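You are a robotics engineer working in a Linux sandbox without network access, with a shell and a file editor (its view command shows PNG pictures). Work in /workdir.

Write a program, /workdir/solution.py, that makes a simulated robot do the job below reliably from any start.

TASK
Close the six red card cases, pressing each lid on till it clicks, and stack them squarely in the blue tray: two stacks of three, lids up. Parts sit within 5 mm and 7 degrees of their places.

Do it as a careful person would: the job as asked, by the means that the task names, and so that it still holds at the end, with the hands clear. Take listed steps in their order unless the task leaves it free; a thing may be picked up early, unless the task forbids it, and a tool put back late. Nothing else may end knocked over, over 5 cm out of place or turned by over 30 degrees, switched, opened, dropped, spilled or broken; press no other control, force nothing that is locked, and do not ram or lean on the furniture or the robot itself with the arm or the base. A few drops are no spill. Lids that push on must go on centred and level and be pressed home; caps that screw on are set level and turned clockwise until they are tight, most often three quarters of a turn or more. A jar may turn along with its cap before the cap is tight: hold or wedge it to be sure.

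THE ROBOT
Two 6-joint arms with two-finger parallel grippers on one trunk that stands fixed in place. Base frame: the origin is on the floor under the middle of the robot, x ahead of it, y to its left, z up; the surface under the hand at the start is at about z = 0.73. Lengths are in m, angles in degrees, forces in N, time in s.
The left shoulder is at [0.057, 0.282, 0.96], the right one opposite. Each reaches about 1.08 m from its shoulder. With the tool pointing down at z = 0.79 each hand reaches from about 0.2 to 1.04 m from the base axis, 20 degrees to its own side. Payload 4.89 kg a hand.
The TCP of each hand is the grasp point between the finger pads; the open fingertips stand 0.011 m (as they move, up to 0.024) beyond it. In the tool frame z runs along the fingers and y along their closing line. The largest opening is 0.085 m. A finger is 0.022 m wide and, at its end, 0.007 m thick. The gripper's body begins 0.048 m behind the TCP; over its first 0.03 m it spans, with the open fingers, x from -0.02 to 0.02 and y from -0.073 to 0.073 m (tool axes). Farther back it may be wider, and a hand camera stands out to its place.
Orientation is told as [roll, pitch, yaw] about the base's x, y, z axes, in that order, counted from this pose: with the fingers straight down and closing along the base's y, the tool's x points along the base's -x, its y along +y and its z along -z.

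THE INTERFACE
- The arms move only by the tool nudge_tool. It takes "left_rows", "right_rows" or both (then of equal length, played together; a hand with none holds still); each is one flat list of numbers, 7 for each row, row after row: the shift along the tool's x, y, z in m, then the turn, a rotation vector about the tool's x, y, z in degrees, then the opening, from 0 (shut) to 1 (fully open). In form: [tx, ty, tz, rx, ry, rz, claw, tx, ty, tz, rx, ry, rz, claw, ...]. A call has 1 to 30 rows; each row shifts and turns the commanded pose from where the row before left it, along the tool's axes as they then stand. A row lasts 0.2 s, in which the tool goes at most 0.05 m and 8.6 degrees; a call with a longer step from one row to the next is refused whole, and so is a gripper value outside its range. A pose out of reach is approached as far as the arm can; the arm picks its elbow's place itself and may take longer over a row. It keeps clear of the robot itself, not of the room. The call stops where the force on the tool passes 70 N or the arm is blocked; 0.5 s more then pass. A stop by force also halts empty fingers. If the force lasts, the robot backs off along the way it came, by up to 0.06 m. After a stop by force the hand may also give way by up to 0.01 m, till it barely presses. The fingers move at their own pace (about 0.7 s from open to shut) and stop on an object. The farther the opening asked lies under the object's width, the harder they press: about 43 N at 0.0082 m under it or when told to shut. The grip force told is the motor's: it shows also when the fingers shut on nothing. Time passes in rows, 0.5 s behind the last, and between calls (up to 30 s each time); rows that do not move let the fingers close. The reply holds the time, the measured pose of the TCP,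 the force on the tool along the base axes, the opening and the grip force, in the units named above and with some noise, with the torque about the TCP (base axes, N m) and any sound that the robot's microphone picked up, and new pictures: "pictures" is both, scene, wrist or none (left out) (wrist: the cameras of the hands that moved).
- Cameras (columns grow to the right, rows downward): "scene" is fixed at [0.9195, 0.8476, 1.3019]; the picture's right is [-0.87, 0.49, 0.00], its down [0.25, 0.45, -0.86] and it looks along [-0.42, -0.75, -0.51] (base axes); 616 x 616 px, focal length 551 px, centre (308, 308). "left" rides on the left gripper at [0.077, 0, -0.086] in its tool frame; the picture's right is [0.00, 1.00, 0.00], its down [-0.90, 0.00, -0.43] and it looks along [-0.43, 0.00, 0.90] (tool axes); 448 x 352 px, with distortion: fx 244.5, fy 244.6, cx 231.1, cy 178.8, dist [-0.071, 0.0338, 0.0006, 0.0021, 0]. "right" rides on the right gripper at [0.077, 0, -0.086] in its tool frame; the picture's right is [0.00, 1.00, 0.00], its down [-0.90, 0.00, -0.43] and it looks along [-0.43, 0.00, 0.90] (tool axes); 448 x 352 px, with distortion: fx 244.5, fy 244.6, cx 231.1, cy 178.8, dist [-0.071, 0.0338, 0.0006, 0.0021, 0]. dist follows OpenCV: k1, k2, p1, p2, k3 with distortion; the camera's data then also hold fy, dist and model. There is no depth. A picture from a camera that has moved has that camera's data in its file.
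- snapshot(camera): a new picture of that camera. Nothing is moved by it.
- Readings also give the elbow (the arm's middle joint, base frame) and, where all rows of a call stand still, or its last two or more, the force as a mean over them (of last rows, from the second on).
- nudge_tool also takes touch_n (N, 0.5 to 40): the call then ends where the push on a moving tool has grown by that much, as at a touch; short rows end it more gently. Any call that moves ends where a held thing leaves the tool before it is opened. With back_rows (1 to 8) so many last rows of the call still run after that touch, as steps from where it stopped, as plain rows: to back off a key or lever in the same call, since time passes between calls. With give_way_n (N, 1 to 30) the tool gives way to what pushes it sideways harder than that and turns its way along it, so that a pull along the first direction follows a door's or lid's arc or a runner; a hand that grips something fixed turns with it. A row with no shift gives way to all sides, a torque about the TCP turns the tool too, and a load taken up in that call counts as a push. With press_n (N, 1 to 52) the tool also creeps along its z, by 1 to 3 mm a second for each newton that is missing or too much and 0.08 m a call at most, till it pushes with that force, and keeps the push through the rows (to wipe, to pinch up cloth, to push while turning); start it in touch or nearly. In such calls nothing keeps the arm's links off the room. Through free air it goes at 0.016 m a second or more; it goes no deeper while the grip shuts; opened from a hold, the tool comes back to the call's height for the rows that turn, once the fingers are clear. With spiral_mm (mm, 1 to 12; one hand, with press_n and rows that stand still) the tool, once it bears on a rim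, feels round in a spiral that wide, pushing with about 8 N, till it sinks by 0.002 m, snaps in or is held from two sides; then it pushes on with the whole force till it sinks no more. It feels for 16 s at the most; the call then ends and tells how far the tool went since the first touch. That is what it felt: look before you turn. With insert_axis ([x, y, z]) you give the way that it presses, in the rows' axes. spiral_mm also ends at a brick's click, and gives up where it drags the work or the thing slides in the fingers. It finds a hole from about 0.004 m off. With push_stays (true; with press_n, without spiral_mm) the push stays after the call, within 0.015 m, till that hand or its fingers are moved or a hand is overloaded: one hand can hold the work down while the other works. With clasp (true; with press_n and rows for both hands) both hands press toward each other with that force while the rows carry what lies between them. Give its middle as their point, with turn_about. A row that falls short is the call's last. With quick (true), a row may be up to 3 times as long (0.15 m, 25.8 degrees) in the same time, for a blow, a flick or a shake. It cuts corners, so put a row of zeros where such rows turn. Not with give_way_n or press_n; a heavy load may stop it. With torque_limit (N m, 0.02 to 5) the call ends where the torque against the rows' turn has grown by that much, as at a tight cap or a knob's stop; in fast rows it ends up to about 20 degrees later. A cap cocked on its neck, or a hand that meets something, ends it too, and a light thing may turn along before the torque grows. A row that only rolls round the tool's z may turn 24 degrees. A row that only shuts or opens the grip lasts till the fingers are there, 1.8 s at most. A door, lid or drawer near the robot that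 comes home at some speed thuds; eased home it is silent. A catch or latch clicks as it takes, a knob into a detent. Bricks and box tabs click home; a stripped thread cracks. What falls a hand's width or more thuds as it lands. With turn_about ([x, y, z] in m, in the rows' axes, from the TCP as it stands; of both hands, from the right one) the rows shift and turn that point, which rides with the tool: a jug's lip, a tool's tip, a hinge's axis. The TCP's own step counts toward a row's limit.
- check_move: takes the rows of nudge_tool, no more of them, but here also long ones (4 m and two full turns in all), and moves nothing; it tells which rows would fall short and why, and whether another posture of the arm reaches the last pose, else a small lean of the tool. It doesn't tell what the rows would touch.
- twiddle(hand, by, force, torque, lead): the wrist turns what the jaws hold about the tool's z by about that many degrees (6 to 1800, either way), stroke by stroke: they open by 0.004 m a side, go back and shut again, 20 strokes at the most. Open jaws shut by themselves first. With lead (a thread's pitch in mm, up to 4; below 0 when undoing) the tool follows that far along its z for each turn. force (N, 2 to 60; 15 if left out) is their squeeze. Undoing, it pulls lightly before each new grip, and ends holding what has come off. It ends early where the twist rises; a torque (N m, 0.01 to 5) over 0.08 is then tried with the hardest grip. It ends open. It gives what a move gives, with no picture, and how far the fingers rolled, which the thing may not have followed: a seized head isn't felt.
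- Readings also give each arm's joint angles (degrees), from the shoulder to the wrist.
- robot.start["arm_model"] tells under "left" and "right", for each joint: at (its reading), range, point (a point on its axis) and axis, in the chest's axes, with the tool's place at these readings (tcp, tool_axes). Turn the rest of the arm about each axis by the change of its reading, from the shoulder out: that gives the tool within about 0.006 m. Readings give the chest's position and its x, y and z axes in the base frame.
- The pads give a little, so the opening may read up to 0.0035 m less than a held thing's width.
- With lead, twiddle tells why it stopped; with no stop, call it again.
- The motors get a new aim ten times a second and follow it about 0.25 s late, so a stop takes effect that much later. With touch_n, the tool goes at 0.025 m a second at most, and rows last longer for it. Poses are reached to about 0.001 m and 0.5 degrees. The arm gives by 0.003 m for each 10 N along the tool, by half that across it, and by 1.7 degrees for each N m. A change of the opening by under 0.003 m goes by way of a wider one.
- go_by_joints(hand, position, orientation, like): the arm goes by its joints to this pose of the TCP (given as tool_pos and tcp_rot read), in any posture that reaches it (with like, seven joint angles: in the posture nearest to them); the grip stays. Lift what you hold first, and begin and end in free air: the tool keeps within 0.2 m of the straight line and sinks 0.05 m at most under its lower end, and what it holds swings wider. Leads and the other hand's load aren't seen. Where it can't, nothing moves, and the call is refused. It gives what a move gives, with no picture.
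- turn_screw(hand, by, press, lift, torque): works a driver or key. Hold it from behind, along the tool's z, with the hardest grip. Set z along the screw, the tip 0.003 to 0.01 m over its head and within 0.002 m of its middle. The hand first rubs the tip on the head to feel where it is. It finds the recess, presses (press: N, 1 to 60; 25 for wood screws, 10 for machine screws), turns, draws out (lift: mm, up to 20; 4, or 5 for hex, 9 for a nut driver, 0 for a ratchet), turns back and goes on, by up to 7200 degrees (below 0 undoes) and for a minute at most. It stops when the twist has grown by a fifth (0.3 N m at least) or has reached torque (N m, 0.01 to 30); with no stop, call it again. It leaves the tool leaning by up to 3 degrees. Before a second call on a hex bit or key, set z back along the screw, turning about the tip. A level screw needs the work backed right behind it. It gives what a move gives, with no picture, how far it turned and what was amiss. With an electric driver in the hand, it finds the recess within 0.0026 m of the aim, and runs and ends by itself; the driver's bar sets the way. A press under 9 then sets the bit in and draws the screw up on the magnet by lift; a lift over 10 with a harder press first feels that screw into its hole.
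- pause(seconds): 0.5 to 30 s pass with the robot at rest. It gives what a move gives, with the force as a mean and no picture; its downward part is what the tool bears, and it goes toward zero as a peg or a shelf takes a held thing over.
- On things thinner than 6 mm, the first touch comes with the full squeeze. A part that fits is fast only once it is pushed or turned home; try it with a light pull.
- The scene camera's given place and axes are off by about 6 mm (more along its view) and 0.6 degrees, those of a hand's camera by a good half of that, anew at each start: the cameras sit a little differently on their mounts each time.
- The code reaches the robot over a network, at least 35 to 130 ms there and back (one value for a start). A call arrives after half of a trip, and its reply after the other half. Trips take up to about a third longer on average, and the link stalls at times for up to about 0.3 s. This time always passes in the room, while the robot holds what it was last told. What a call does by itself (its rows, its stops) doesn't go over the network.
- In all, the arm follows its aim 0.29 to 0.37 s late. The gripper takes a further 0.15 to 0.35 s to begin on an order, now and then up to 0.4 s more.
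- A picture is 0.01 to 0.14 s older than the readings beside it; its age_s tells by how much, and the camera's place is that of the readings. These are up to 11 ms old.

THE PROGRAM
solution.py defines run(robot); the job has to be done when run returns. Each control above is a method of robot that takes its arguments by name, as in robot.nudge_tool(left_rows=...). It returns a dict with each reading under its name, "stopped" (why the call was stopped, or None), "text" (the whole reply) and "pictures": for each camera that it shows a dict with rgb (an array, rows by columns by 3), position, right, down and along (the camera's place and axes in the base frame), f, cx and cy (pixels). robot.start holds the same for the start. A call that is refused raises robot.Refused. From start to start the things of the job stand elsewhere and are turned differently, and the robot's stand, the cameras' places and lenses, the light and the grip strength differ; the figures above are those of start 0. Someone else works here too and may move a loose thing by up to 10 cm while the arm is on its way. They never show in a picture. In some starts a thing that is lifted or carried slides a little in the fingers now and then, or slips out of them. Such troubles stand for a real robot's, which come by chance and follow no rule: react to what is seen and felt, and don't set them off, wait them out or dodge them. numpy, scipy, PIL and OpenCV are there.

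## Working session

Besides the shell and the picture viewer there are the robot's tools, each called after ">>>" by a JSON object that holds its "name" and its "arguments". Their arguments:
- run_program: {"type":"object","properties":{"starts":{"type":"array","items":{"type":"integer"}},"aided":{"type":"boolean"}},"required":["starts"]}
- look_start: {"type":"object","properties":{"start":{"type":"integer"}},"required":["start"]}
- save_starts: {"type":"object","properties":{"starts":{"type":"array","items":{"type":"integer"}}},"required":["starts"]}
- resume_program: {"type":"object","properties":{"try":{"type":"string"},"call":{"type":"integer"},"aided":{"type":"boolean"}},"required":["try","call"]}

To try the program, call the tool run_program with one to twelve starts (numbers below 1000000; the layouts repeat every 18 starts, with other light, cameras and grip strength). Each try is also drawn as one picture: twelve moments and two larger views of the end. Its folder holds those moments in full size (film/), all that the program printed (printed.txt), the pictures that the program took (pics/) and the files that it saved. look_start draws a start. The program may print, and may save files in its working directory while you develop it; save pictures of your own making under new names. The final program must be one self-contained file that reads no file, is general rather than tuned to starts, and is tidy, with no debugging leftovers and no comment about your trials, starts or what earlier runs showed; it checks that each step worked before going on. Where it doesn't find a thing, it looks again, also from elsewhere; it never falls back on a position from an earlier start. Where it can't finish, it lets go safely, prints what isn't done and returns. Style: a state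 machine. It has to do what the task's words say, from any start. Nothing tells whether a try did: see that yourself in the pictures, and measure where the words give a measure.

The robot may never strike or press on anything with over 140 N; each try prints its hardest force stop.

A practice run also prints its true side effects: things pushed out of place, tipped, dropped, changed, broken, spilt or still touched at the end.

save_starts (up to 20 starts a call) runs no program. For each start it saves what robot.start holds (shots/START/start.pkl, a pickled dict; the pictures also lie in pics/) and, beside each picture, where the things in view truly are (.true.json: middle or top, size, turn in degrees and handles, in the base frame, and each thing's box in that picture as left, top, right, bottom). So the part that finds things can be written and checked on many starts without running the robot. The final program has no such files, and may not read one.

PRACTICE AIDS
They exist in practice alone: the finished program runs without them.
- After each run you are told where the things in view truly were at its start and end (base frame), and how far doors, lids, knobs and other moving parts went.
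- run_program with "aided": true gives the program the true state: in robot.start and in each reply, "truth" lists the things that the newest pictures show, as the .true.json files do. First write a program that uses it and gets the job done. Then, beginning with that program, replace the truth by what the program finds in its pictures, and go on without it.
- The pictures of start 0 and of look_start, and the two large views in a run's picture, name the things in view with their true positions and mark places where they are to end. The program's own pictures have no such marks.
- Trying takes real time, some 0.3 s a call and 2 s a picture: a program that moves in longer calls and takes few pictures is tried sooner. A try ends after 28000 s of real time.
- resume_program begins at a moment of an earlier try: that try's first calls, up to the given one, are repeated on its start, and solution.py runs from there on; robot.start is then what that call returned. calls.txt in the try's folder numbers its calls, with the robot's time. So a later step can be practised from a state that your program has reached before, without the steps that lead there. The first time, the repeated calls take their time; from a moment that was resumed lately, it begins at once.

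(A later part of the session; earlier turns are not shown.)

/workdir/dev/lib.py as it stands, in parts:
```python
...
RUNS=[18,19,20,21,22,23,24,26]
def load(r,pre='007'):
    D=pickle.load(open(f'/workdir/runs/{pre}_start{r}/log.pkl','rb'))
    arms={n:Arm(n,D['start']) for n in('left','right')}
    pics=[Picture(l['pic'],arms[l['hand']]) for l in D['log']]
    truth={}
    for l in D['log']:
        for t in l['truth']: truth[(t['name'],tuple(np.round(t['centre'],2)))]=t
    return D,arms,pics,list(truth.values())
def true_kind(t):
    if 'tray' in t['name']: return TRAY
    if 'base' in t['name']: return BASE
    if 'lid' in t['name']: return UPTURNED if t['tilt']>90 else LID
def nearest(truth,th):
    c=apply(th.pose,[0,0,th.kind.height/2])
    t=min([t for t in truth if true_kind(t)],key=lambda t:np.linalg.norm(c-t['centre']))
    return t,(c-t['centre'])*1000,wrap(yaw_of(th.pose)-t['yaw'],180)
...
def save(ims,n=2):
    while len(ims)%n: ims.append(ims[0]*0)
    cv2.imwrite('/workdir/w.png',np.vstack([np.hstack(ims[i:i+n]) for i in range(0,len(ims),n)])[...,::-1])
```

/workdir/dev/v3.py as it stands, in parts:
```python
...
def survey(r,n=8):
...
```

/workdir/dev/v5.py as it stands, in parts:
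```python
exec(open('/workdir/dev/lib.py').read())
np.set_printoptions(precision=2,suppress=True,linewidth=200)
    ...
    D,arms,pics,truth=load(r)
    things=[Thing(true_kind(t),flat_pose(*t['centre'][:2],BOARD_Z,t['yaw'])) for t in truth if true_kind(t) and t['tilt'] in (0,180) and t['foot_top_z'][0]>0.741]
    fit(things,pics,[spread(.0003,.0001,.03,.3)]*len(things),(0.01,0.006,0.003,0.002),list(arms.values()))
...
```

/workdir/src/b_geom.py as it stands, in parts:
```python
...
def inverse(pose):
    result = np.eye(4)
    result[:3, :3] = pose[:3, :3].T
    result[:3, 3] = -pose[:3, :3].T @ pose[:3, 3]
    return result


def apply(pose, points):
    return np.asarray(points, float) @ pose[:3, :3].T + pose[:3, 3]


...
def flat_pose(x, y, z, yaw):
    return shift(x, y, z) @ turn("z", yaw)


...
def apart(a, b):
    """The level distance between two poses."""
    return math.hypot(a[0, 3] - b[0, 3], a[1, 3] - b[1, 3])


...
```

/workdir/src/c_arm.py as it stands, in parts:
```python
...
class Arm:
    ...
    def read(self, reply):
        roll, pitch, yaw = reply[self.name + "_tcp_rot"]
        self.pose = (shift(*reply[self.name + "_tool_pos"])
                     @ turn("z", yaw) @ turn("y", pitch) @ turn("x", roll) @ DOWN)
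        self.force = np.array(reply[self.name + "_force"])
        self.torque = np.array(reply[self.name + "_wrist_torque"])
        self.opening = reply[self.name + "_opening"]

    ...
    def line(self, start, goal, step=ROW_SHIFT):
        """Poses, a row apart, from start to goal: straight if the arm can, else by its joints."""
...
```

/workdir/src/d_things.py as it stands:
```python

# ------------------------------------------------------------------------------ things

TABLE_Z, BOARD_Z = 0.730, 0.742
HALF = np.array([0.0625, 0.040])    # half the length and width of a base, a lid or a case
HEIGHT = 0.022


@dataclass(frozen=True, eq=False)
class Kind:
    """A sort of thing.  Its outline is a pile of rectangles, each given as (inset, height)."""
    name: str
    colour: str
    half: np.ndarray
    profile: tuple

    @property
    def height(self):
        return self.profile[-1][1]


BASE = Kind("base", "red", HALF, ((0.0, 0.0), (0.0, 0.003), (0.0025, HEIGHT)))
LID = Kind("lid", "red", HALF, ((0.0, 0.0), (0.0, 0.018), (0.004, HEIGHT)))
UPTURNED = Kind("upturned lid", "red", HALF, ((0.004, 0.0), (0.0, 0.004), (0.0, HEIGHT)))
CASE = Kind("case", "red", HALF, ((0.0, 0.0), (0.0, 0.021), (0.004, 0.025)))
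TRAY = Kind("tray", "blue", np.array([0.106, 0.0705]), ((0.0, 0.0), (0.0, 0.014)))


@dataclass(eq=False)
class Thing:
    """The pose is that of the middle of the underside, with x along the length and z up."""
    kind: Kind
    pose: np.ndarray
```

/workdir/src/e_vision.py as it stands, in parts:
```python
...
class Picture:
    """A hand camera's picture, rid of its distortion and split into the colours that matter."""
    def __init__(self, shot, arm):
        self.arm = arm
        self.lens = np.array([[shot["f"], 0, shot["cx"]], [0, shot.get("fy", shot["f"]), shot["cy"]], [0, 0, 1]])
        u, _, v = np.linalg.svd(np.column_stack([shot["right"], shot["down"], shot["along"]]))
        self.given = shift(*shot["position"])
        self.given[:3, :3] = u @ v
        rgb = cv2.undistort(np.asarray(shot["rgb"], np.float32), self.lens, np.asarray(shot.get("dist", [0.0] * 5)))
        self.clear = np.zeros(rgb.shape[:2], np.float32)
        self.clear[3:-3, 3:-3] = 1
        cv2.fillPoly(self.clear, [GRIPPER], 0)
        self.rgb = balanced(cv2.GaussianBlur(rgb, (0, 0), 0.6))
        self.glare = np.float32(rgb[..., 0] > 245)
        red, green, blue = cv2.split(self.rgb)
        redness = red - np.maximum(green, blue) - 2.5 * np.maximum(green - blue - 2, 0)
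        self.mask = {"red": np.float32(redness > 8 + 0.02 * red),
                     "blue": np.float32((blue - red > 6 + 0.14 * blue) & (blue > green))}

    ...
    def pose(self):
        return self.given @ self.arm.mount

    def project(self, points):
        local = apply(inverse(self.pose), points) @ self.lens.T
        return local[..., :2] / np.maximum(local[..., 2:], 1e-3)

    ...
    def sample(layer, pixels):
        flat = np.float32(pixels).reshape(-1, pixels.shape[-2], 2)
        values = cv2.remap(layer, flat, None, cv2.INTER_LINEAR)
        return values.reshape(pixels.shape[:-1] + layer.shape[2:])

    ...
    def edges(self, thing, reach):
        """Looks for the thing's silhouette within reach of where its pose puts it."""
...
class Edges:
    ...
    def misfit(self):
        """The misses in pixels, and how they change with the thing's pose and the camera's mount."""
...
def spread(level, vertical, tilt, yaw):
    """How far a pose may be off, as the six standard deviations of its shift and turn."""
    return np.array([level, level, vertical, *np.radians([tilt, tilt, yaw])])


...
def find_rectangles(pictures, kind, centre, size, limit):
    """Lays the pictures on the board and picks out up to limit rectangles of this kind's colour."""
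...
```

```bash
cd /workdir; cat > dev/v6.py <<'EOF'
exec(open('/workdir/dev/lib.py').read())
np.set_printoptions(precision=2,suppress=True,linewidth=200)
# side-level linear model: which extra unknowns explain what is left?
def rows(r):
    D,arms,pics,truth=load(r)
    things=[Thing(true_kind(t),flat_pose(*t['centre'][:2],BOARD_Z,t['yaw'])) for t in truth if true_kind(t) and t['tilt'] in (0,180) and t['foot_top_z'][0]>0.741]
    fit(things,pics,[spread(.0003,.0001,.03,.3)]*len(things),(0.01,0.006,0.003,0.002),list(arms.values()))
    out=[]
    for ti,th in enumerate(things):
        for i,p in enumerate(pics):
            e=p.edges(th,0.004)
            if len(e.points)<8: continue
            m,J,M=e.misfit(); px=p.project(apply(th.pose,e.points)); u=(px-p.lens[:2,2])/244.5
            nu=(u*e.normals).sum(1)*244.5; r2=(u**2).sum(1)
            eye=apply(inverse(th.pose),p.pose[:3,3])
            for k in range(len(m)):
                ax=0 if abs(e.points[k,0])>th.kind.half[0]-0.006 else 1; sg=np.sign(e.points[k,ax])
                t=(abs(e.points[k,ax])-sg*eye[ax])/(eye[2]-e.points[k,2])
                out.append((ti,i,p.arm.side>0,m[k],J[k],M[k],np.array([nu[k],nu[k]*r2[k],*e.normals[k]]),th.kind.name,ax,round(e.points[k,2],4),J[k,ax]*sg,J[k,2],t))
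    return out
data={r:rows(r) for r in RUNS}
pickle.dump(data,open('/tmp/rows.pkl','wb'))
EOF
python3 dev/v6.py; cat > dev/v7.py <<'EOF'
import pickle,numpy as np,scipy.sparse as sp
np.set_printoptions(precision=2,suppress=True,linewidth=200)
data=pickle.load(open('/tmp/rows.pkl','rb'))
def solve(extra):
    idx={};pri=[];I=[];Jc=[];V=[];b=[];n=0;near=[]
    def col(key,s):
        if key not in idx: idx[key]=len(idx); pri.append(s)
        return idx[key]
    for r,rows in data.items():
        for ti,i,left,m,J,M,L,kn,ax,z,jd,jz,t in rows[::2]:
            ent=[(col(('p',r,ti,k),(.001,.001,0,0,0,.01)[k]),J[k]) for k in (0,1,5)]
            ent+=[(col(('m',r,left,k),.004 if k<3 else .007),M[k]) for k in range(6)]
            if 'shape' in extra: ent+=[(col(('d',kn,z,ax),.002),jd),(col(('z',kn,z),.002),jz)]
            if 'f' in extra: ent+=[(col(('f',r,left),.01),L[0])]
            if 'k' in extra: ent+=[(col(('k',r,left),.01),L[1])]
            if 'c' in extra: ent+=[(col(('cx',r,left),2),L[2]),(col(('cy',r,left),2),L[3])]
            if 'pic' in extra: ent+=[(col(('v',r,i,k),.0007 if k<3 else .002),M[k]) for k in range(6)]
            if 'blur' in extra: ent+=[(col(('b',r,left),.5),1.0)]
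            for c,v in ent: I.append(n);Jc.append(c);V.append(v)
            b.append(m);n+=1; near.append(kn=='base')
    A=sp.csr_matrix((V,(I,Jc)));b=np.array(b);res=b.copy();near=np.array(near)
    for it in range(5):
        w=1/(1+(res/0.7)**2); N=(A.T@sp.diags(w)@A).toarray()+np.diag(1/np.array(pri)**2)
        x=-np.linalg.solve(N,A.T@(w*b));res=b+A@x
    print(extra,'mad',np.median(abs(res)).round(3),'base',np.median(abs(res[near])).round(3),'frac<1',np.mean(abs(res)<1).round(3))
    return {k:x[v] for k,v in idx.items()}
for ex in ([],['shape'],['shape','blur'],['shape','f'],['shape','f','k','c'],['shape','pic'],['shape','pic','f','k','c','blur']):
    x=solve(ex)
    if ex in(['shape','f'],):print(np.array([v*100 for k,v in x.items() if k[0]=='f']))
for k in sorted(k for k in x if k[0] in('d','z')): print(k[:2],float(k[2]),k[3:],round(x[k]*1000,2))
for n in('f','k','cx','cy','b'): print(n,np.array([v*(100 if n in 'fk' else 1) for k,v in x.items() if k[0]==n]))
for i in range(16): print(i,np.array([x.get(('v',18,i,k),0)*(1000 if k<3 else 57.3) for k in range(6)]),np.array([x.get(('v',20,i,k),0)*(1000 if k<3 else 57.3) for k in range(6)]))
EOF
python3 dev/v7.py
```

```text
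[] mad 0.451 base 0.459 frac<1 0.769
['shape'] mad 0.341 base 0.34 frac<1 0.838
['shape', 'blur'] mad 0.333 base 0.328 frac<1 0.841
['shape', 'f'] mad 0.34 base 0.338 frac<1 0.842
[ 0.28 -0.3   0.13 -0.76  0.06 -0.38 -0.34 -0.33 -0.11 -0.35  0.11 -0.01 -0.06 -0.09 -0.32 -0.64]
['shape', 'f', 'k', 'c'] mad 0.329 base 0.326 frac<1 0.846
['shape', 'pic'] mad 0.29 base 0.275 frac<1 0.859
['shape', 'pic', 'f', 'k', 'c', 'blur'] mad 0.283 base 0.267 frac<1 0.862
('d', 'base') 0.0 (0,) -0.04
('d', 'base') 0.0 (1,) 0.07
('d', 'base') 0.003 (0,) 0.13
('d', 'base') 0.003 (1,) -0.0
('d', 'base') 0.022 (0,) -1.44
('d', 'base') 0.022 (1,) -0.75
('d', 'lid') 0.0 (0,) -0.11
('d', 'lid') 0.0 (1,) 0.2
('d', 'lid') 0.018 (0,) -0.13
('d', 'lid') 0.018 (1,) -0.24
('d', 'lid') 0.022 (0,) 0.45
('d', 'lid') 0.022 (1,) 0.33
('d', 'tray') 0.0 (0,) 0.34
('d', 'tray') 0.0 (1,) 0.78
('d', 'tray') 0.014 (0,) -0.75
('d', 'tray') 0.014 (1,) -0.36
('d', 'upturned lid') 0.004 (0,) -1.14
('d', 'upturned lid') 0.004 (1,) 0.23
('d', 'upturned lid') 0.022 (0,) -0.89
('d', 'upturned lid') 0.022 (1,) -0.46
('z', 'base') 0.0 () 0.93
('z', 'base') 0.003 () -1.66
('z', 'base') 0.022 () 0.82
('z', 'lid') 0.0 () 1.37
('z', 'lid') 0.018 () 0.33
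('z', 'lid') 0.022 () 0.1
('z', 'tray') 0.0 () 2.23
('z', 'tray') 0.014 () 0.69
('z', 'upturned lid') 0.004 () -0.32
('z', 'upturned lid') 0.022 () -0.02
f [ 0.47 -0.48  0.09 -0.44  0.3  -0.4  -0.17 -0.07  0.22 -0.26  0.14  0.01  0.03 -0.08 -0.29 -0.27]
k [-0.    0.14  0.21 -0.29 -0.06  0.25  0.14  0.18  0.1   0.11  0.16  0.04 -0.01  0.17  0.11 -0.15]
cx [-0.65 -0.63 -0.07  0.9   0.14 -0.64  0.64 -0.74  0.26 -1.32  0.05 -0.89 -0.19 -0.54 -0.74 -0.69]
cy [-0.42 -0.5  -0.35 -0.57 -1.17 -1.07 -0.73 -0.22 -0.57 -1.66 -0.85 -0.95 -0.54 -0.52 -0.58 -1.05]
b [-0.09 -0.14  0.02 -0.19 -0.05 -0.22 -0.    0.02  0.08 -0.04 -0.24 -0.16 -0.07 -0.03 -0.06 -0.02]
0 [-0.03  0.04  0.13  0.01 -0.04 -0.01] [-0.02 -0.07 -0.01  0.04  0.    0.05]
1 [-0.09  0.26  0.28  0.03 -0.06 -0.03] [ 0.09 -0.15 -0.12  0.07 -0.03  0.01]
2 [-0.24  0.08 -0.22  0.01  0.   -0.05] [ 0.29  0.12 -0.    0.07 -0.    0.01]
3 [-0.42  0.06 -0.06 -0.01 -0.02 -0.09] [ 0.14 -0.09 -0.05  0.    0.   -0.07]
4 [-0.08  0.08  0.27 -0.   -0.   -0.01] [-0.08  0.22  0.09 -0.04  0.04  0.05]
5 [-0.28 -0.72  0.04  0.04 -0.   -0.04] [-0.19 -0.22 -0.14 -0.03  0.06  0.02]
6 [ 0.1  -0.03 -0.43 -0.03 -0.03 -0.03] [ 0.13  0.1   0.01 -0.02 -0.03  0.02]
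7 [ 0.21 -0.04 -0.35  0.03 -0.03  0.05] [-0.15  0.17  0.18 -0.02 -0.   -0.04]
8 [-0.3  -0.43 -0.49  0.04 -0.04  0.02] [ 0.07  0.1  -0.29  0.01  0.02 -0.09]
9 [-0.07  0.26 -0.28 -0.04  0.    0.03] [-0.06 -0.12  0.23  0.   -0.01  0.04]
10 [ 0.83  0.2   0.25 -0.03  0.07  0.04] [-0.19 -0.19  0.15 -0.01 -0.01 -0.01]
11 [ 0.21  0.12  0.57 -0.02  0.04  0.  ] [ 0.03  0.03  0.17 -0.   -0.02  0.02]
12 [-0.23 -0.19  0.21  0.04  0.01  0.03] [-0.04 -0.29  0.18 -0.01 -0.02 -0.01]
13 [ 0.19 -0.06  0.03 -0.01  0.03  0.05] [ 0.28  0.17 -0.17 -0.01  0.03  0.01]
14 [-0.08  0.28  0.26 -0.02  0.04  0.02] [-0.15  0.   -0.15 -0.01 -0.01 -0.03]
15 [ 0.19  0.1  -0.19 -0.03  0.06  0.03] [-0.17  0.17 -0.07 -0.01 -0.02  0.  ]
```

```bash
cd /workdir; python3 - <<'EOF'
s=open('src/e_vision.py').read()
s=s.replace('''        self.lens = np.array([[shot["f"], 0, shot["cx"]], [0, shot.get("fy", shot["f"]), shot["cy"]], [0, 0, 1]])
''','''        self.lens = np.array([[shot["f"], 0, shot["cx"] - 0.5],
                              [0, shot.get("fy", shot["f"]), shot["cy"] - 0.5], [0, 0, 1]])
''')
open('src/e_vision.py','w').write(s)
s=open('src/d_things.py').read()
a=s.index('BASE = Kind'); b=s.index('\n\n@dataclass(eq=False)\nclass Thing')
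s=s[:a]+'''BASE = Kind("base", "red", HALF, ((0.0, 0.0), (0.0, 0.002), (0.0032, HEIGHT)))
LID = Kind("lid", "red", HALF, ((0.0003, 0.0), (0.0003, 0.0185), (0.0036, HEIGHT)))
UPTURNED = Kind("upturned lid", "red", HALF, ((0.0036, 0.0), (0.0005, 0.0035), (0.0006, HEIGHT)))
CASE = Kind("case", "red", HALF, ((0.0, 0.0), (0.0003, 0.0215), (0.0036, 0.025)))
TRAY = Kind("tray", "blue", np.array([0.106, 0.0705]), ((0.0003, 0.0), (0.0003, 0.014)))
'''+s[b:]
open('src/d_things.py','w').write(s)
EOF
python3 dev/v6.py; sed -i "s/^for ex in .*/for ex in ([],['shape','c'],['shape']):/; /^for i in range(16)/d" dev/v7.py; python3 dev/v7.py; python3 dev/v3.py
```

```text
[] mad 0.397 base 0.395 frac<1 0.816
['shape', 'c'] mad 0.335 base 0.327 frac<1 0.843
['shape'] mad 0.34 base 0.328 frac<1 0.842
('d', 'base') 0.0 (0,) -0.15
('d', 'base') 0.0 (1,) -0.1
('d', 'base') 0.002 (0,) -0.01
('d', 'base') 0.002 (1,) -0.06
('d', 'base') 0.022 (0,) -0.99
('d', 'base') 0.022 (1,) -0.19
('d', 'lid') 0.0 (0,) 0.15
('d', 'lid') 0.0 (1,) 0.27
('d', 'lid') 0.0185 (0,) 0.04
('d', 'lid') 0.0185 (1,) 0.01
('d', 'lid') 0.022 (0,) 0.19
('d', 'lid') 0.022 (1,) 0.31
('d', 'tray') 0.0 (0,) 0.22
('d', 'tray') 0.0 (1,) 0.7
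('d', 'tray') 0.014 (0,) -0.55
('d', 'tray') 0.014 (1,) -0.11
('d', 'upturned lid') 0.0035 (0,) -0.9
('d', 'upturned lid') 0.0035 (1,) 0.17
('d', 'upturned lid') 0.022 (0,) -0.74
('d', 'upturned lid') 0.022 (1,) -0.19
('z', 'base') 0.0 () 1.11
('z', 'base') 0.002 () -2.0
('z', 'base') 0.022 () 1.09
('z', 'lid') 0.0 () 1.64
('z', 'lid') 0.0185 () 0.08
('z', 'lid') 0.022 () 0.26
('z', 'tray') 0.0 () 1.96
('z', 'tray') 0.014 () 0.71
('z', 'upturned lid') 0.0035 () -0.08
('z', 'upturned lid') 0.022 () 0.58
f []
k []
cx []
cy []
b []
18 8 13 mean [-0.66  0.92 -0.15  0.06  0.23] sd [0.3  0.38 0.51 0.24 0.76] max [1.16 1.89 1.92 0.57 2.87] 2.5 minq 0.74
      [array([ 0.23, -0.1 ,  9.95, -0.12, -0.03,  0.15]), array([-2.62,  0.96, -0.7 , -0.05,  0.02, -0.47])]
18 16 13 mean [-0.55  0.99  0.    0.07  0.02] sd [0.25 0.38 0.1  0.15 0.02] max [1.14 1.41 0.3  0.38 0.06] 2.8 minq 0.66
      [array([ 0.11, -1.16,  9.86, -0.3 , -0.  ,  0.15]), array([-3.2 ,  1.68, -0.85,  0.04,  0.12, -0.45])]
19 8 13 mean [-0.41  0.19  0.31 -0.13  0.62] sd [0.49 0.51 1.24 0.25 1.34] max [1.25 1.4  4.25 0.54 4.84] 2.2 minq 0.64
      [array([-2.16,  0.26,  1.22, -0.19,  0.05,  0.23]), array([-4.8 ,  1.18,  2.27, -0.29, -0.12,  0.32])]
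19 16 13 mean [-0.35  0.24  0.01 -0.1   0.13] sd [0.43 0.31 0.08 0.17 0.37] max [1.14 0.71 0.19 0.39 1.4 ] 3.1 minq 0.56
      [array([-2.09, -1.36,  0.9 , -0.47,  0.  ,  0.24]), array([-4.61,  1.57,  2.98, -0.21, -0.11,  0.25])]
20 8 13 mean [ 0.66  0.12 -0.02 -0.03  0.52] sd [1.   0.31 0.76 0.66 1.41] max [2.6  0.94 2.   1.87 5.23] 2.2 minq 0.71
      [array([ 0.74, -1.36, -3.12, -0.26, -0.13, -0.18]), array([-0.49, -0.61,  0.02,  0.25, -0.09,  0.05])]
20 16 13 mean [ 0.71 -0.09  0.16  0.06  0.61] sd [0.88 0.33 0.76 0.45 1.27] max [2.64 0.88 2.2  0.93 3.59] 3.1 minq 0.53
      [array([ 1.29, -2.91, -3.03, -0.5 , -0.24, -0.21]), array([ 0.02, -0.32,  0.01,  0.29, -0.17,  0.01])]
21 8 13 mean [ 0.5  -0.42 -0.03  0.08  0.62] sd [0.73 0.82 2.05 0.35 1.58] max [1.96 2.04 5.65 0.84 4.69] 2.4 minq 0.69
      [array([ 1.93,  0.48,  4.6 ,  0.14, -0.14, -0.15]), array([-0.62, -2.8 , -4.39,  0.29,  0.19, -0.45])]
21 16 13 mean [ 0.66 -0.4   0.44  0.2   0.31] sd [0.53 0.62 1.53 0.2  1.05] max [1.74 1.38 5.75 0.62 3.94] 3.7 minq 0.69
      [array([ 2.04, -0.06,  5.1 ,  0.07, -0.17, -0.1 ]), array([-0.64, -2.4 , -4.55,  0.36,  0.18, -0.43])]
22 8 13 mean [ 0.1  -0.03 -0.    0.07  0.55] sd [0.43 0.46 0.83 0.24 1.3 ] max [1.08 0.71 2.12 0.68 4.42] 2.6 minq 0.76
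      [array([-2.13, -5.26, -4.81, -0.34,  0.06,  0.29]), array([ 3.06, -1.02, -4.25, -0.29, -0.18,  0.24])]
22 16 13 mean [ 0.22 -0.1   0.    0.04  0.01] sd [0.5  0.51 0.11 0.23 0.01] max [1.24 1.26 0.24 0.55 0.04] 3.4 minq 0.62
      [array([-1.84, -5.71, -4.86, -0.43,  0.03,  0.22]), array([ 3.08, -0.85, -4.27, -0.28, -0.19,  0.26])]
23 8 13 mean [ 0.32  0.52 -0.38  0.26  1.33] sd [0.51 0.29 1.34 0.41 1.96] max [1.28 1.04 3.6  1.37 5.2 ] 2.5 minq 0.6
      [array([ 0.41,  4.37,  1.81, -0.19,  0.32, -0.05]), array([-2.81,  1.88,  1.87, -0.17, -0.08, -0.09])]
23 16 13 mean [ 0.38  0.46 -0.12  0.29  0.94] sd [0.44 0.38 1.21 0.39 1.68] max [1.27 1.14 3.77 1.26 4.68] 3.0 minq 0.47
      [array([ 0.8 ,  4.12,  1.88, -0.22,  0.25, -0.08]), array([-2.81,  1.16,  1.57, -0.31, -0.09, -0.14])]
24 8 13 mean [-0.25 -0.34  0.33 -0.05  0.63] sd [0.92 0.37 0.96 0.27 1.43] max [1.63 1.29 3.59 0.56 4.05] 2.2 minq 0.79
      [array([-1.46,  3.28,  6.43,  0.03,  0.16,  0.47]), array([ 2.71, -1.06,  1.93, -0.07, -0.39, -0.21])]
24 16 13 mean [-0.22 -0.44  0.19  0.02  0.35] sd [0.83 0.43 0.63 0.3  1.11] max [1.61 1.62 2.37 0.8  4.18] 2.5 minq 0.68
      [array([-1.27,  2.55,  6.51, -0.08,  0.15,  0.4 ]), array([ 2.7 , -0.83,  1.9 , -0.04, -0.39, -0.19])]
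26 8 13 mean [-0.09 -0.63 -0.01 -0.26  0.56] sd [0.72 0.53 0.69 0.36 1.53] max [1.18 1.38 1.87 0.97 5.6 ] 1.8 minq 0.58
      [array([-3.15,  0.59,  3.98, -0.36, -0.02,  0.53]), array([ 1.54,  2.46,  2.99,  0.01, -0.11,  0.13])]
26 16 13 mean [-0.17 -0.6  -0.07 -0.22  0.49] sd [0.76 0.44 0.64 0.32 1.45] max [1.05 1.23 2.04 0.74 5.43] 2.3 minq 0.57
      [array([-3.22,  0.15,  4.07, -0.43, -0.02,  0.54]), array([ 2.08,  3.03,  3.33,  0.14, -0.17,  0.1 ])]
```

```bash
cd /workdir; cat > dev/v8.py <<'EOF'
__name__='x'
exec(open('/workdir/dev/v3.py').read())
def shading(thing,pictures,DIV=0.040):
    inner=HALF-0.006
    x,y=np.meshgrid(np.linspace(-1,1,76),np.linspace(-1,1,24))
    rim=np.dstack([x*inner[0],y*inner[1],np.full(x.shape,HEIGHT)])
    smooth=np.dstack([x**i*y**j for i in range(4) for j in range(4-i)])
    matrix,vector=np.eye(3)*5,np.zeros(3)
    for p in pictures:
        px=p.project(apply(thing.pose,rim)); ok=p.sample(p.clear,px)>0.9
        if ok.mean()<0.5: continue
        eye=apply(inverse(thing.pose),p.pose[:3,3])
        floor=eye+(rim-eye)*(eye[2]-0.002)/(eye[2]-HEIGHT)
        walls=[np.any(np.abs(floor[...,:2])>HALF-0.0045,axis=2)]
        walls+=[((rim[...,0]-d)*(floor[...,0]-d)<0)&~walls[0] for d in(-DIV,DIV)]
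        cols=np.dstack(walls+[np.log(p.sample(p.rgb,px)[...,0]+10)])[ok]
        cols=cols-smooth[ok]@np.linalg.lstsq(smooth[ok],cols,rcond=None)[0]
        matrix+=cols[:,:3].T@cols[:,:3]; vector+=cols[:,:3].T@cols[:,3]
    return np.linalg.solve(matrix,vector),np.diag(matrix)
res={}
for r in RUNS:
    D,arms,pics,truth,things,q=survey(r,8)
    for th in things[1:]:
        res.setdefault(th.kind.name,[]).append([(lambda s:(s[0][0],s[0][1:].min(),s[1][1:].min()))(shading(th,pics[:8],d)) for d in (0.036,0.038,0.040,0.042,0.044)])
for k,v in res.items():
    v=np.array(v); print(k,len(v),'wall',np.percentile(v[:,2,0],[0,5,50,95,100]))
    for i in range(5): print('    div',i,np.percentile(v[:,i,1],[0,5,50,95,100]), np.percentile(v[:,i,2],[0,5,50]))
EOF
python3 dev/v8.py
```

```text
base 48 wall [-0.87 -0.74 -0.41 -0.17 -0.14]
    div 0 [-1.08 -0.91 -0.54 -0.24 -0.21] [ 46.36  72.29 157.  ]
    div 1 [-1.11 -0.85 -0.46 -0.21 -0.18] [ 38.33  52.77 161.  ]
    div 2 [-0.9  -0.64 -0.19 -0.04  0.03] [ 38.99  55.41 136.73]
    div 3 [-0.7  -0.35 -0.06  0.03  0.09] [ 30.36  46.78 134.79]
    div 4 [-0.43 -0.16  0.02  0.05  0.08] [ 26.23  38.21 137.69]
upturned lid 16 wall [-0.33 -0.26 -0.17 -0.07 -0.01]
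    div 0 [0.   0.01 0.02 0.04 0.05] [103.18 103.37 182.95]
    div 1 [0.01 0.01 0.02 0.04 0.05] [102.16 104.29 187.92]
    div 2 [0.01 0.01 0.02 0.03 0.04] [ 77.9  79.2 151.4]
    div 3 [0.   0.   0.02 0.03 0.03] [ 75.28  75.91 150.78]
    div 4 [-0.01 -0.01  0.01  0.03  0.03] [ 70.49  86.54 142.83]
lid 32 wall [-0.14 -0.13 -0.02  0.03  0.03]
    div 0 [-0.11 -0.04 -0.01 -0.   -0.  ] [ 18.11  33.61 144.8 ]
    div 1 [-0.06 -0.04 -0.    0.01  0.01] [ 15.24  42.04 153.68]
    div 2 [-0.07 -0.02  0.    0.01  0.02] [ 12.16  19.47 133.93]
    div 3 [-0.08 -0.02  0.    0.02  0.02] [  5.    17.63 127.98]
    div 4 [-0.03 -0.02  0.01  0.02  0.03] [  5.    16.78 119.56]
```

```bash
cd /workdir; cat > dev/v8.py <<'EOF'
__name__='x'
exec(open('/workdir/dev/v3.py').read())
import os
if not os.path.exists('/tmp/sv.pkl'):
    out={}
    for r in RUNS:
        D,arms,pics,truth,things,q=survey(r,8)
        out[r]=([(t.kind.name,t.pose) for t in things],{n:a.mount for n,a in arms.items()})
    pickle.dump(out,open('/tmp/sv.pkl','wb'))
SV=pickle.load(open('/tmp/sv.pkl','rb'))
KINDS={k.name:k for k in (BASE,LID,UPTURNED,TRAY)}
def cached(r):
    D,arms,pics,truth=load(r)
    for n in arms: arms[n].mount=SV[r][1][n]
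    return D,arms,pics,truth,[Thing(KINDS[k],p) for k,p in SV[r][0]]
def shading(thing,pictures,DIV,deg,inset):
    inner=HALF-inset
    x,y=np.meshgrid(np.linspace(-1,1,76),np.linspace(-1,1,48))
    rim=np.dstack([x*inner[0],y*inner[1],np.full(x.shape,HEIGHT)])
    smooth=np.dstack([x**i*y**j for i in range(deg+1) for j in range(deg+1-i)])
    matrix,vector=np.eye(3)*10,np.zeros(3)
    for p in pictures:
        px=p.project(apply(thing.pose,rim)); ok=p.sample(p.clear,px)>0.9
        if ok.mean()<0.5: continue
        eye=apply(inverse(thing.pose),p.pose[:3,3])
        floor=eye+(rim-eye)*(eye[2]-0.002)/(eye[2]-HEIGHT)
        walls=[np.any(np.abs(floor[...,:2])>HALF-0.004,axis=2)]
        walls+=[((rim[...,0]-d)*(floor[...,0]-d)<0)&~walls[0] for d in(-DIV,DIV)]
        cols=np.dstack(walls+[np.log(p.sample(p.rgb,px).mean(2)+4)])[ok]
        cols=cols-smooth[ok]@np.linalg.lstsq(smooth[ok],cols,rcond=None)[0]
        matrix+=cols[:,:3].T@cols[:,:3]; vector+=cols[:,:3].T@cols[:,3]
    s=np.linalg.solve(matrix,vector)
    return s[0],s[1:].min()
if len(sys.argv)>1:
  cfg=[(.033,1,.005),(.035,1,.005),(.037,1,.005),(.036,0,.005),(.036,2,.005),(.036,1,.004),(.036,1,.006)]
  res={}
  for r in RUNS:
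    D,arms,pics,truth,things=cached(r)
    for th in things[1:]:
        res.setdefault(th.kind.name,[]).append([shading(th,pics[:8],*c) for c in cfg])
  for i,c in enumerate(cfg):
    print(c)
    for k,v in res.items():
        v=np.array(v); print(f'   {k:13s} wall',np.percentile(v[:,i,0],[0,5,50,95,100]),'div',np.percentile(v[:,i,1],[0,5,50,95,100]))
EOF
python3 dev/v8.py 1
```

```text
(0.033, 1, 0.005)
   base          wall [-1.52 -1.49 -0.84 -0.42 -0.31] div [-1.27 -1.14 -0.59 -0.14 -0.02]
   upturned lid  wall [-0.91 -0.82 -0.42 -0.28 -0.27] div [-0.19 -0.17 -0.04  0.    0.01]
   lid           wall [-0.45 -0.39 -0.06  0.02  0.03] div [-0.24 -0.13 -0.04 -0.01 -0.01]
(0.035, 1, 0.005)
   base          wall [-1.53 -1.5  -0.86 -0.43 -0.32] div [-1.36 -1.32 -0.73 -0.31 -0.16]
   upturned lid  wall [-0.91 -0.84 -0.42 -0.28 -0.27] div [-0.21 -0.19 -0.05 -0.    0.01]
   lid           wall [-0.44 -0.39 -0.06  0.02  0.03] div [-0.21 -0.12 -0.03 -0.01 -0.  ]
(0.037, 1, 0.005)
   base          wall [-1.53 -1.5  -0.86 -0.43 -0.31] div [-1.56 -1.36 -0.86 -0.45 -0.4 ]
   upturned lid  wall [-0.93 -0.85 -0.43 -0.28 -0.27] div [-0.23 -0.2  -0.06 -0.01 -0.  ]
   lid           wall [-0.44 -0.39 -0.06  0.02  0.03] div [-0.16 -0.11 -0.03 -0.    0.02]
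(0.036, 0, 0.005)
   base          wall [-2.07 -1.86 -1.15 -0.71 -0.58] div [-1.99 -1.78 -0.96 -0.35 -0.2 ]
   upturned lid  wall [-1.21 -1.14 -0.57 -0.39 -0.34] div [-0.24 -0.17 -0.06  0.04  0.07]
   lid           wall [-0.36 -0.31 -0.2  -0.08  0.01] div [-0.29 -0.25 -0.07 -0.01 -0.01]
(0.036, 2, 0.005)
   base          wall [-1.18 -1.15 -0.55 -0.17 -0.04] div [-1.48 -1.31 -0.76 -0.32 -0.13]
   upturned lid  wall [-0.61 -0.43 -0.2  -0.08 -0.02] div [-0.09 -0.07 -0.01  0.02  0.04]
   lid           wall [-0.3  -0.3  -0.08  0.    0.03] div [-0.15 -0.13 -0.02  0.01  0.02]
(0.036, 1, 0.004)
   base          wall [-1.43 -1.38 -0.75 -0.33 -0.27] div [-1.47 -1.42 -0.83 -0.45 -0.26]
   upturned lid  wall [-1.01 -0.85 -0.46 -0.28 -0.24] div [-0.21 -0.18 -0.05 -0.02  0.  ]
   lid           wall [-0.54 -0.43 -0.1   0.02  0.04] div [-0.18 -0.14 -0.04 -0.01  0.01]
(0.036, 1, 0.006)
   base          wall [-1.58 -1.56 -0.99 -0.5  -0.41] div [-1.48 -1.33 -0.88 -0.44 -0.31]
   upturned lid  wall [-0.99 -0.87 -0.36 -0.23 -0.19] div [-0.22 -0.2  -0.05 -0.01  0.01]
   lid           wall [-0.32 -0.26 -0.04  0.01  0.03] div [-0.18 -0.1  -0.02  0.01  0.02]
```

```bash
cd /workdir; cat > dev/v9.py <<'EOF'
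sys_argv=__import__('sys').argv; extra=sys_argv[1:]; del sys_argv[1:]
exec(open('/workdir/dev/v8.py').read())
def wall_shade(thing,pictures,walls,tmin,gap):
    ratios=[];weights=[]
    for p in pictures:
        eye=apply(inverse(thing.pose),p.pose[:3,3])
        for axis,place in walls:
            slope=(place-eye[axis])/(eye[2]-HEIGHT)
            divider=abs(place)<HALF[axis]-0.01
            if not tmin<abs(slope)<1.3 or (slope*place<0 and (not divider or abs(slope)>0.6)): continue
            pts=np.zeros((2,12,3)); pts[...,1-axis]=np.linspace(-1,1,12)*(0.025 if axis else 0.022)
            pts[0,:,axis],pts[0,:,2]=place,0.012
            pts[1,:,axis],pts[1,:,2]=place-np.sign(slope)*gap,0.002
            px=p.project(apply(thing.pose,pts)); ok=p.sample(p.clear,px).min(0)>0.9
            light=np.log(p.sample(p.rgb,px).mean(2)+3)
            if ok.sum()>5: ratios.append(np.median((light[0]-light[1])[ok])); weights.append(min(abs(slope),0.6)**2/np.linalg.norm(eye)**2)
    return np.average(ratios,weights=weights) if ratios else 0.0
OUT=[(0,0.0585),(0,-0.0585),(1,0.036),(1,-0.036)]
cfg=[(.2,.006,.037),(.3,.006,.037),(.1,.006,.038),(.2,.009,.038),(.15,.004,.036),(.3,.009,.039)]
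for name,sel in (('survey',lambda p,th:p[:8]),('first4',lambda p,th:p[:4]),('close',lambda p,th:[q for q in p[8:] if apart(q.pose,th.pose)<0.085])):
  res={}
  for r in RUNS:
    D,arms,pics,truth,things=cached(r)
    for th in things[1:]:
        P=sel(pics,th)[:8]
        if P: res.setdefault(th.kind.name,[]).append([(wall_shade(th,P,OUT,*c[:2]),min(wall_shade(th,P,[(0,s*c[2])],c[0]*.6,c[1]) for s in(-1,1))) for c in cfg])
  for i,c in enumerate(cfg):
    if name!='survey' and i not in(0,2): continue
    print(name,c)
    for k,v in res.items():
        v=np.array(v); print(f'   {k:13s} wall',np.percentile(v[:,i,0],[0,5,50,95,100]),'div',np.percentile(v[:,i,1],[0,5,50,95,100]))
EOF
python3 dev/v9.py
```

```text
survey (0.2, 0.006, 0.037)
   base          wall [-2.11 -1.98 -1.22 -0.55  0.  ] div [-2.33 -2.12 -1.21 -0.68 -0.59]
   upturned lid  wall [-1.69 -1.41 -0.62 -0.49 -0.47] div [-0.15 -0.11 -0.07 -0.02 -0.02]
   lid           wall [-0.27 -0.22 -0.07 -0.01  0.01] div [-0.22 -0.12 -0.04  0.    0.  ]
survey (0.3, 0.006, 0.037)
   base          wall [-2.16 -2.06 -1.19 -0.55  0.  ] div [-2.33 -2.17 -1.21 -0.65 -0.13]
   upturned lid  wall [-1.69 -1.52 -0.68 -0.49 -0.47] div [-0.15 -0.11 -0.07 -0.02 -0.02]
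   lid           wall [-0.24 -0.21 -0.07  0.01  0.01] div [-0.22 -0.12 -0.04  0.    0.  ]
survey (0.1, 0.006, 0.038)
   base          wall [-2.11 -1.96 -1.22 -0.6  -0.53] div [-2.29 -2.04 -1.03 -0.62 -0.55]
   upturned lid  wall [-1.52 -1.24 -0.62 -0.48 -0.47] div [-0.19 -0.13 -0.08 -0.04 -0.02]
   lid           wall [-0.28 -0.27 -0.07 -0.01  0.01] div [-0.15 -0.09 -0.03  0.03  0.05]
survey (0.2, 0.009, 0.038)
   base          wall [-2.22 -2.1  -1.33 -0.6   0.  ] div [-2.34 -2.17 -1.19 -0.69 -0.62]
   upturned lid  wall [-2.1  -1.82 -0.67 -0.49 -0.45] div [-0.19 -0.14 -0.09 -0.03 -0.02]
   lid           wall [-0.28 -0.23 -0.09 -0.01  0.  ] div [-0.89 -0.36 -0.04  0.03  0.04]
survey (0.15, 0.004, 0.036)
   base          wall [-2.03 -1.85 -1.12 -0.55 -0.52] div [-2.28 -1.98 -0.93 -0.43 -0.21]
   upturned lid  wall [-1.26 -1.   -0.62 -0.5  -0.49] div [-0.11 -0.09 -0.06 -0.01 -0.01]
   lid           wall [-0.27 -0.23 -0.07 -0.01  0.01] div [-0.26 -0.15 -0.03 -0.    0.  ]
survey (0.3, 0.009, 0.039)
   base          wall [-2.23 -2.15 -1.28 -0.59  0.  ] div [-2.82 -1.98 -0.82 -0.53 -0.17]
   upturned lid  wall [-2.1  -1.95 -0.75 -0.49 -0.45] div [-0.25 -0.16 -0.09 -0.05 -0.03]
   lid           wall [-0.25 -0.22 -0.09 -0.01  0.02] div [-1.3  -0.63 -0.04  0.    0.02]
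first4 (0.2, 0.006, 0.037)
   base          wall [-2.21 -1.96 -1.08 -0.2   0.  ] div [-2.33 -1.84 -0.96 -0.03  0.  ]
   upturned lid  wall [-1.07 -0.97 -0.59 -0.28 -0.  ] div [-0.28 -0.2  -0.1  -0.06 -0.04]
   lid           wall [-0.19 -0.17 -0.11  0.01  0.05] div [-0.12 -0.09 -0.04  0.    0.  ]
first4 (0.1, 0.006, 0.038)
   base          wall [-2.06 -1.96 -1.1  -0.69 -0.56] div [-2.29 -1.77 -0.85 -0.07 -0.02]
   upturned lid  wall [-1.05 -0.88 -0.57 -0.28 -0.  ] div [-0.34 -0.26 -0.1  -0.06 -0.04]
   lid           wall [-0.63 -0.2  -0.11  0.01  0.04] div [-0.15 -0.09 -0.02  0.    0.05]
close (0.2, 0.006, 0.037)
   base          wall [-2.38 -2.36 -1.4  -0.1   0.  ] div [-2.86 -2.45 -1.19 -0.17  0.  ]
   upturned lid  wall [-1.99 -1.98 -1.44 -0.38  0.  ] div [-0.56 -0.55 -0.42 -0.07  0.  ]
   lid           wall [-0.11 -0.1  -0.01  0.03  0.04] div [-0.82 -0.69 -0.18  0.    0.  ]
close (0.1, 0.006, 0.038)
   base          wall [-2.38 -2.36 -1.4  -0.1   0.  ] div [-2.62 -2.59 -1.22 -0.16  0.  ]
   upturned lid  wall [-1.99 -1.98 -1.44 -0.38  0.  ] div [-0.74 -0.74 -0.5  -0.07  0.  ]
   lid           wall [-0.11 -0.1  -0.01  0.03  0.04] div [-0.97 -0.85 -0.21  0.    0.  ]
```

```bash
cd /workdir; grep -ho "stopped[^|]\{0,140\}" runs/00[3-6]*/printed.txt | sort | uniq -c | sort -rn | head -8; head -c 1500 runs/005_start13/printed.txt; echo; tail -5 runs/005_start13/calls.txt | cut -c1-300; cat dev/base1.py | head -60
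```

```text
      6 stopped in row 7 (left hand): the force on the tool changed by as much as was asked; the commanded pose now lies on the row's line, as far along as
      2 stopped in row 5 (left hand): the force on the tool changed by as much as was asked; the commanded pose now lies on the row's line, as far along as
      1 stopped': None, 'text': 'taken', 'taken': ''}
      1 stopped', 'text', 'time', 'left_tool_pos', 'left_tcp_rot', 'left_force', 'left_wrist_torque', 'left_opening', 'left_gripper_force', 'left_joint ang
      1 stopped in row 7 (right hand): the force on the tool changed by as muc []
      1 stopped in row 7 (left hand): the force on the tool changed by as much []
l t 3.0 [0.7535 0.259  0.8007] err [0.5 1.  0.7] [-0.2  0.1  0.1] F [-0.1, -0.5, 0.4] T [0.01, 0.04, 0.0] 0.0853 0.0  []
l t 4.5 [0.7528 0.2591 0.7619] err [-0.2  1.1 -0.1] [-0.2 -0.   0.2] F [0.9, 0.5, 0.4] T [-0.01, 0.02, 0.02] 0.0853 0.1  []
l t 6.6 [0.7529 0.2591 0.7622] err [-0.1  1.1  0.2] [-0.2 -0.   0.2] F [-0.8, -0.1, 2.7] T [0.08, 0.01, 0.07] 0.0798 27.6  []
l t 7.7 [0.7526 0.2586 0.8188] err [-0.4  0.6 -1.2] [-0.2  0.1  0.2] F [0.0, -0.3, 0.4] T [-0.01, -0.01, -0.01] 0.0798 27.5  []
l t 10.7 [0.7529 0.4176 0.8181] err [-0.1  0.6 -1.9] [-0.2  0.  -0.2] F [0.0, -0.3, 0.1] T [0.0, 0.03, 0.03] 0.0798 28.1  []
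l t 13.7 [0.7535 0.4173 0.8198] err [ 0.5  0.3 -0.2] [-0.1  0.  -0. ] F [-0.3, 0.1, -0.1] T [0.0, 0.02, 0.01] 0.0798 28.2  []
l t 14.6 [0.7539 0.417  0.7893] err [ 0.9  0.  -0.7] [-0.1  0.  -0. ] F [0.0, -0.4, -1.2] T [0.01, 0.04, 0.01] 0.0798 27.4  []
   TRUE [('base', [0.753, 0.417, 0.753], 87.0, 0, [0.742, 0.764]), ('lid', [0.754, 0.418, 0.78], -93.0, 0, [0.769, 0.791])]
OFFSET 0 0
l t 15.6 [0.7537 0.4168 0.7882] err [ 0.7 -0.2 -0.8] [-0.1  0.  -0.1] F [0.8, -0.3, 0.1] T [0.0, 0.0, 0.02] 0.0798 27.2  []
l t 17.2 [0.7535 0.418  0.7842] err [0.5 1.  1.2] [-0.  -0.1 -0.1] F [0.1, -0.3, 2.1] T [-0.13, 0.01, 0.01] 0.0798 27.5  []
l t 18.6 [0.7539 0.4178 0.7816] err [0.9 0.8 2.6] [-0.7  0.  -0.1] F [0.1, 0.5, 6.5] T [-0.34, 0.07, -0.03] 0.0798 27.7  []
   TRUE [('base', [0.753, 0.417, 0.753], 87.0, 0, [0.742, 0.764]), ('lid', [0.754, 0.419, 0.773], -93.0, 2, [0.759, 
65 81.7 s nudge_tool
66 82.6 s nudge_tool
67 83.6 s nudge_tool
68 84.5 s nudge_tool
69 84.6 s snapshot
import math, pickle, time
import numpy as np
from scipy.spatial.transform import Rotation as Rot

R0 = np.diag([-1.0, 1.0, -1.0])
def rpy2R(r): return Rot.from_euler('xyz', r, degrees=True).as_matrix() @ R0
def R2rpy(R): return Rot.from_matrix(R @ R0).as_euler('xyz', degrees=True)
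def Rz(a): return Rot.from_euler('z', a, degrees=True).as_matrix()
def Ry(a): return Rot.from_euler('y', a, degrees=True).as_matrix()
def Rx(a): return Rot.from_euler('x', a, degrees=True).as_matrix()
def down(yaw, tilt=0): return Rz(yaw) @ R0 @ Ry(tilt)

class Bot:
    def __init__(s, robot):
        s.r = robot; s.last = robot.start; s.log = []; s.quiet=False
        s.claw = {h: min(1.0, robot.start[h+'_opening']/0.085) for h in ('left','right')}
        s.cmd = {h: s.pose(h) for h in ('left','right')}
    def pose(s, h):
        return np.array(s.last[h+'_tool_pos']), rpy2R(s.last[h+'_tcp_rot'])
    def move(s, h, p, R, claw=None, step=0.045, turn=8.0, **kw):
        p0, Q0 = s.cmd[h]
        p = np.array(p, float)
        if claw is not None: s.claw[h] = claw
        rv = Rot.from_matrix(Q0.T @ R).as_rotvec(degrees=True)
        n = max(1, math.ceil(np.linalg.norm(p-p0)/step), math.ceil(np.linalg.norm(rv)/turn))
        rows = []
        for i in range(n):
            Ri = Q0 @ Rot.from_rotvec(rv*i/n, degrees=True).as_matrix()
            rows.append(list(Ri.T @ (p-p0)/n) + list(rv/n) + [s.claw[h]])
        for i in range(0, len(rows), 30):
            r = s.last = s.r.nudge_tool(**{h+'_rows': [float(v) for r in rows[i:i+30] for v in r]}, **kw)
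        q, Q = s.pose(h)
        s.cmd[h] = (p, R)
        if r['stopped'] or 'press_n' in kw or np.linalg.norm(q-p)>0.02: s.cmd[h] = (q, Q)
        if not s.quiet or r['stopped']: print(h[0], 't', r['time'], q, 'err', ((q-p)*1000).round(1), Rot.from_matrix(Q@R.T).as_rotvec(degrees=True).round(1), 'F', r[h+'_force'], 'T', r[h+'_wrist_torque'], r[h+'_opening'], r[h+'_gripper_force'], (r['stopped'] or '')[:70], [l for l in r['text'].split('\n') if not l.startswith(('left','right','chest','time','stopped'))])
        return r
    def grip(s, h, c, **kw):
        return s.move(h, *s.cmd[h], claw=c, **kw)
    def snap(s, cam, tag=''):
        r = s.r.snapshot(camera=cam)
        s.log.append((tag, cam, r, dict(s.last, pictures=None)))
        return r
    def save(s):
        pickle.dump(s.log, open('log.pkl','wb'))
def tr(r, x, y, rad=0.04):
    print('   TRUE', [(t['name'][9:], t['centre'], t['yaw'], t['tilt'], t['foot_top_z']) for t in r['truth'] if 'case' in t['name'] and math.hypot(t['centre'][0]-x, t['centre'][1]-y) < rad])
```

```bash
cd /workdir; cat > dev/v10.py <<'EOF'
exec(open('/workdir/dev/v8.py').read())
import json
class Fixed: mount=np.eye(4)
for s in range(18):
    st=pickle.load(open(f'/workdir/shots/{s}/start.pkl','rb'))
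    tr=[t for t in json.load(open(f'/workdir/shots/{s}/pics/000_scene.true.json'))['things'] if 'tray' in t['name']]
    p=Picture(st['pictures']['scene'],Fixed); p.clear[3:-3,3:-3]=1
    f=find_rectangles([p],TRAY,(0.7,0),1.2,2)
    print(s,[(round(float(t.score),2),nearest(tr,t)[1][:2].round(),nearest(tr,t)[2]) for t in f] if tr else None)
D,arms,pics,truth,things=cached(18)
tray=things[0]; print(tray.pose)
P=flat_pose(*tray.pose[:2,3],0,-90)
ims=[]
for z in(0.742,0.756,0.766):
    xs=np.arange(-.45,.45,.0005); ys=np.arange(.145,-.09,-.0005)
    g=apply(P,np.dstack([*np.meshgrid(xs,ys),np.full((len(ys),len(xs)),z)]))
    im=np.ascontiguousarray(np.uint8(np.clip(pics[2].sample(pics[2].rgb,pics[2].project(g)),0,255)))
    for y in(.13,.124,.0705,.0645,-.0645,-.0705): cv2.line(im,(0,int((.145-y)/.0005)),(800,int((.145-y)/.0005)),(255,255,0))
    for x in(-.44,-.106,-.1,-.014,.014,.1,.106): cv2.line(im,(int((x+.45)/.0005),0),(int((x+.45)/.0005),300),(255,255,0))
    ims.append(im[:,:1300])
save(ims,1)
EOF
python3 dev/v10.py
```

```text
0 [(0.71, array([ 8., -1.]), 0.0)]
1 [(0.65, array([ -6., -13.]), 0.0), (0.51, array([ 378., -369.]), -55.0)]
2 []
3 []
4 [(0.7, array([  8., -23.]), 0.0)]
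5 [(0.49, array([-124., -525.]), -90.0)]
6 None
7 []
8 []
9 [(0.57, array([ 6., 23.]), 0.0)]
10 []
11 [(0.63, array([-12., -34.]), 0.0)]
12 [(0.67, array([-10.,   7.]), 0.0)]
13 []
14 []
15 None
16 None
17 [(0.68, array([ 2., 13.]), 0.0), (0.55, array([218., 341.]), 0.0)]
[[ 0.   -1.   -0.    0.75]
 [ 1.    0.    0.    0.01]
 [-0.   -0.    1.    0.74]
 [ 0.    0.    0.    1.  ]]
```

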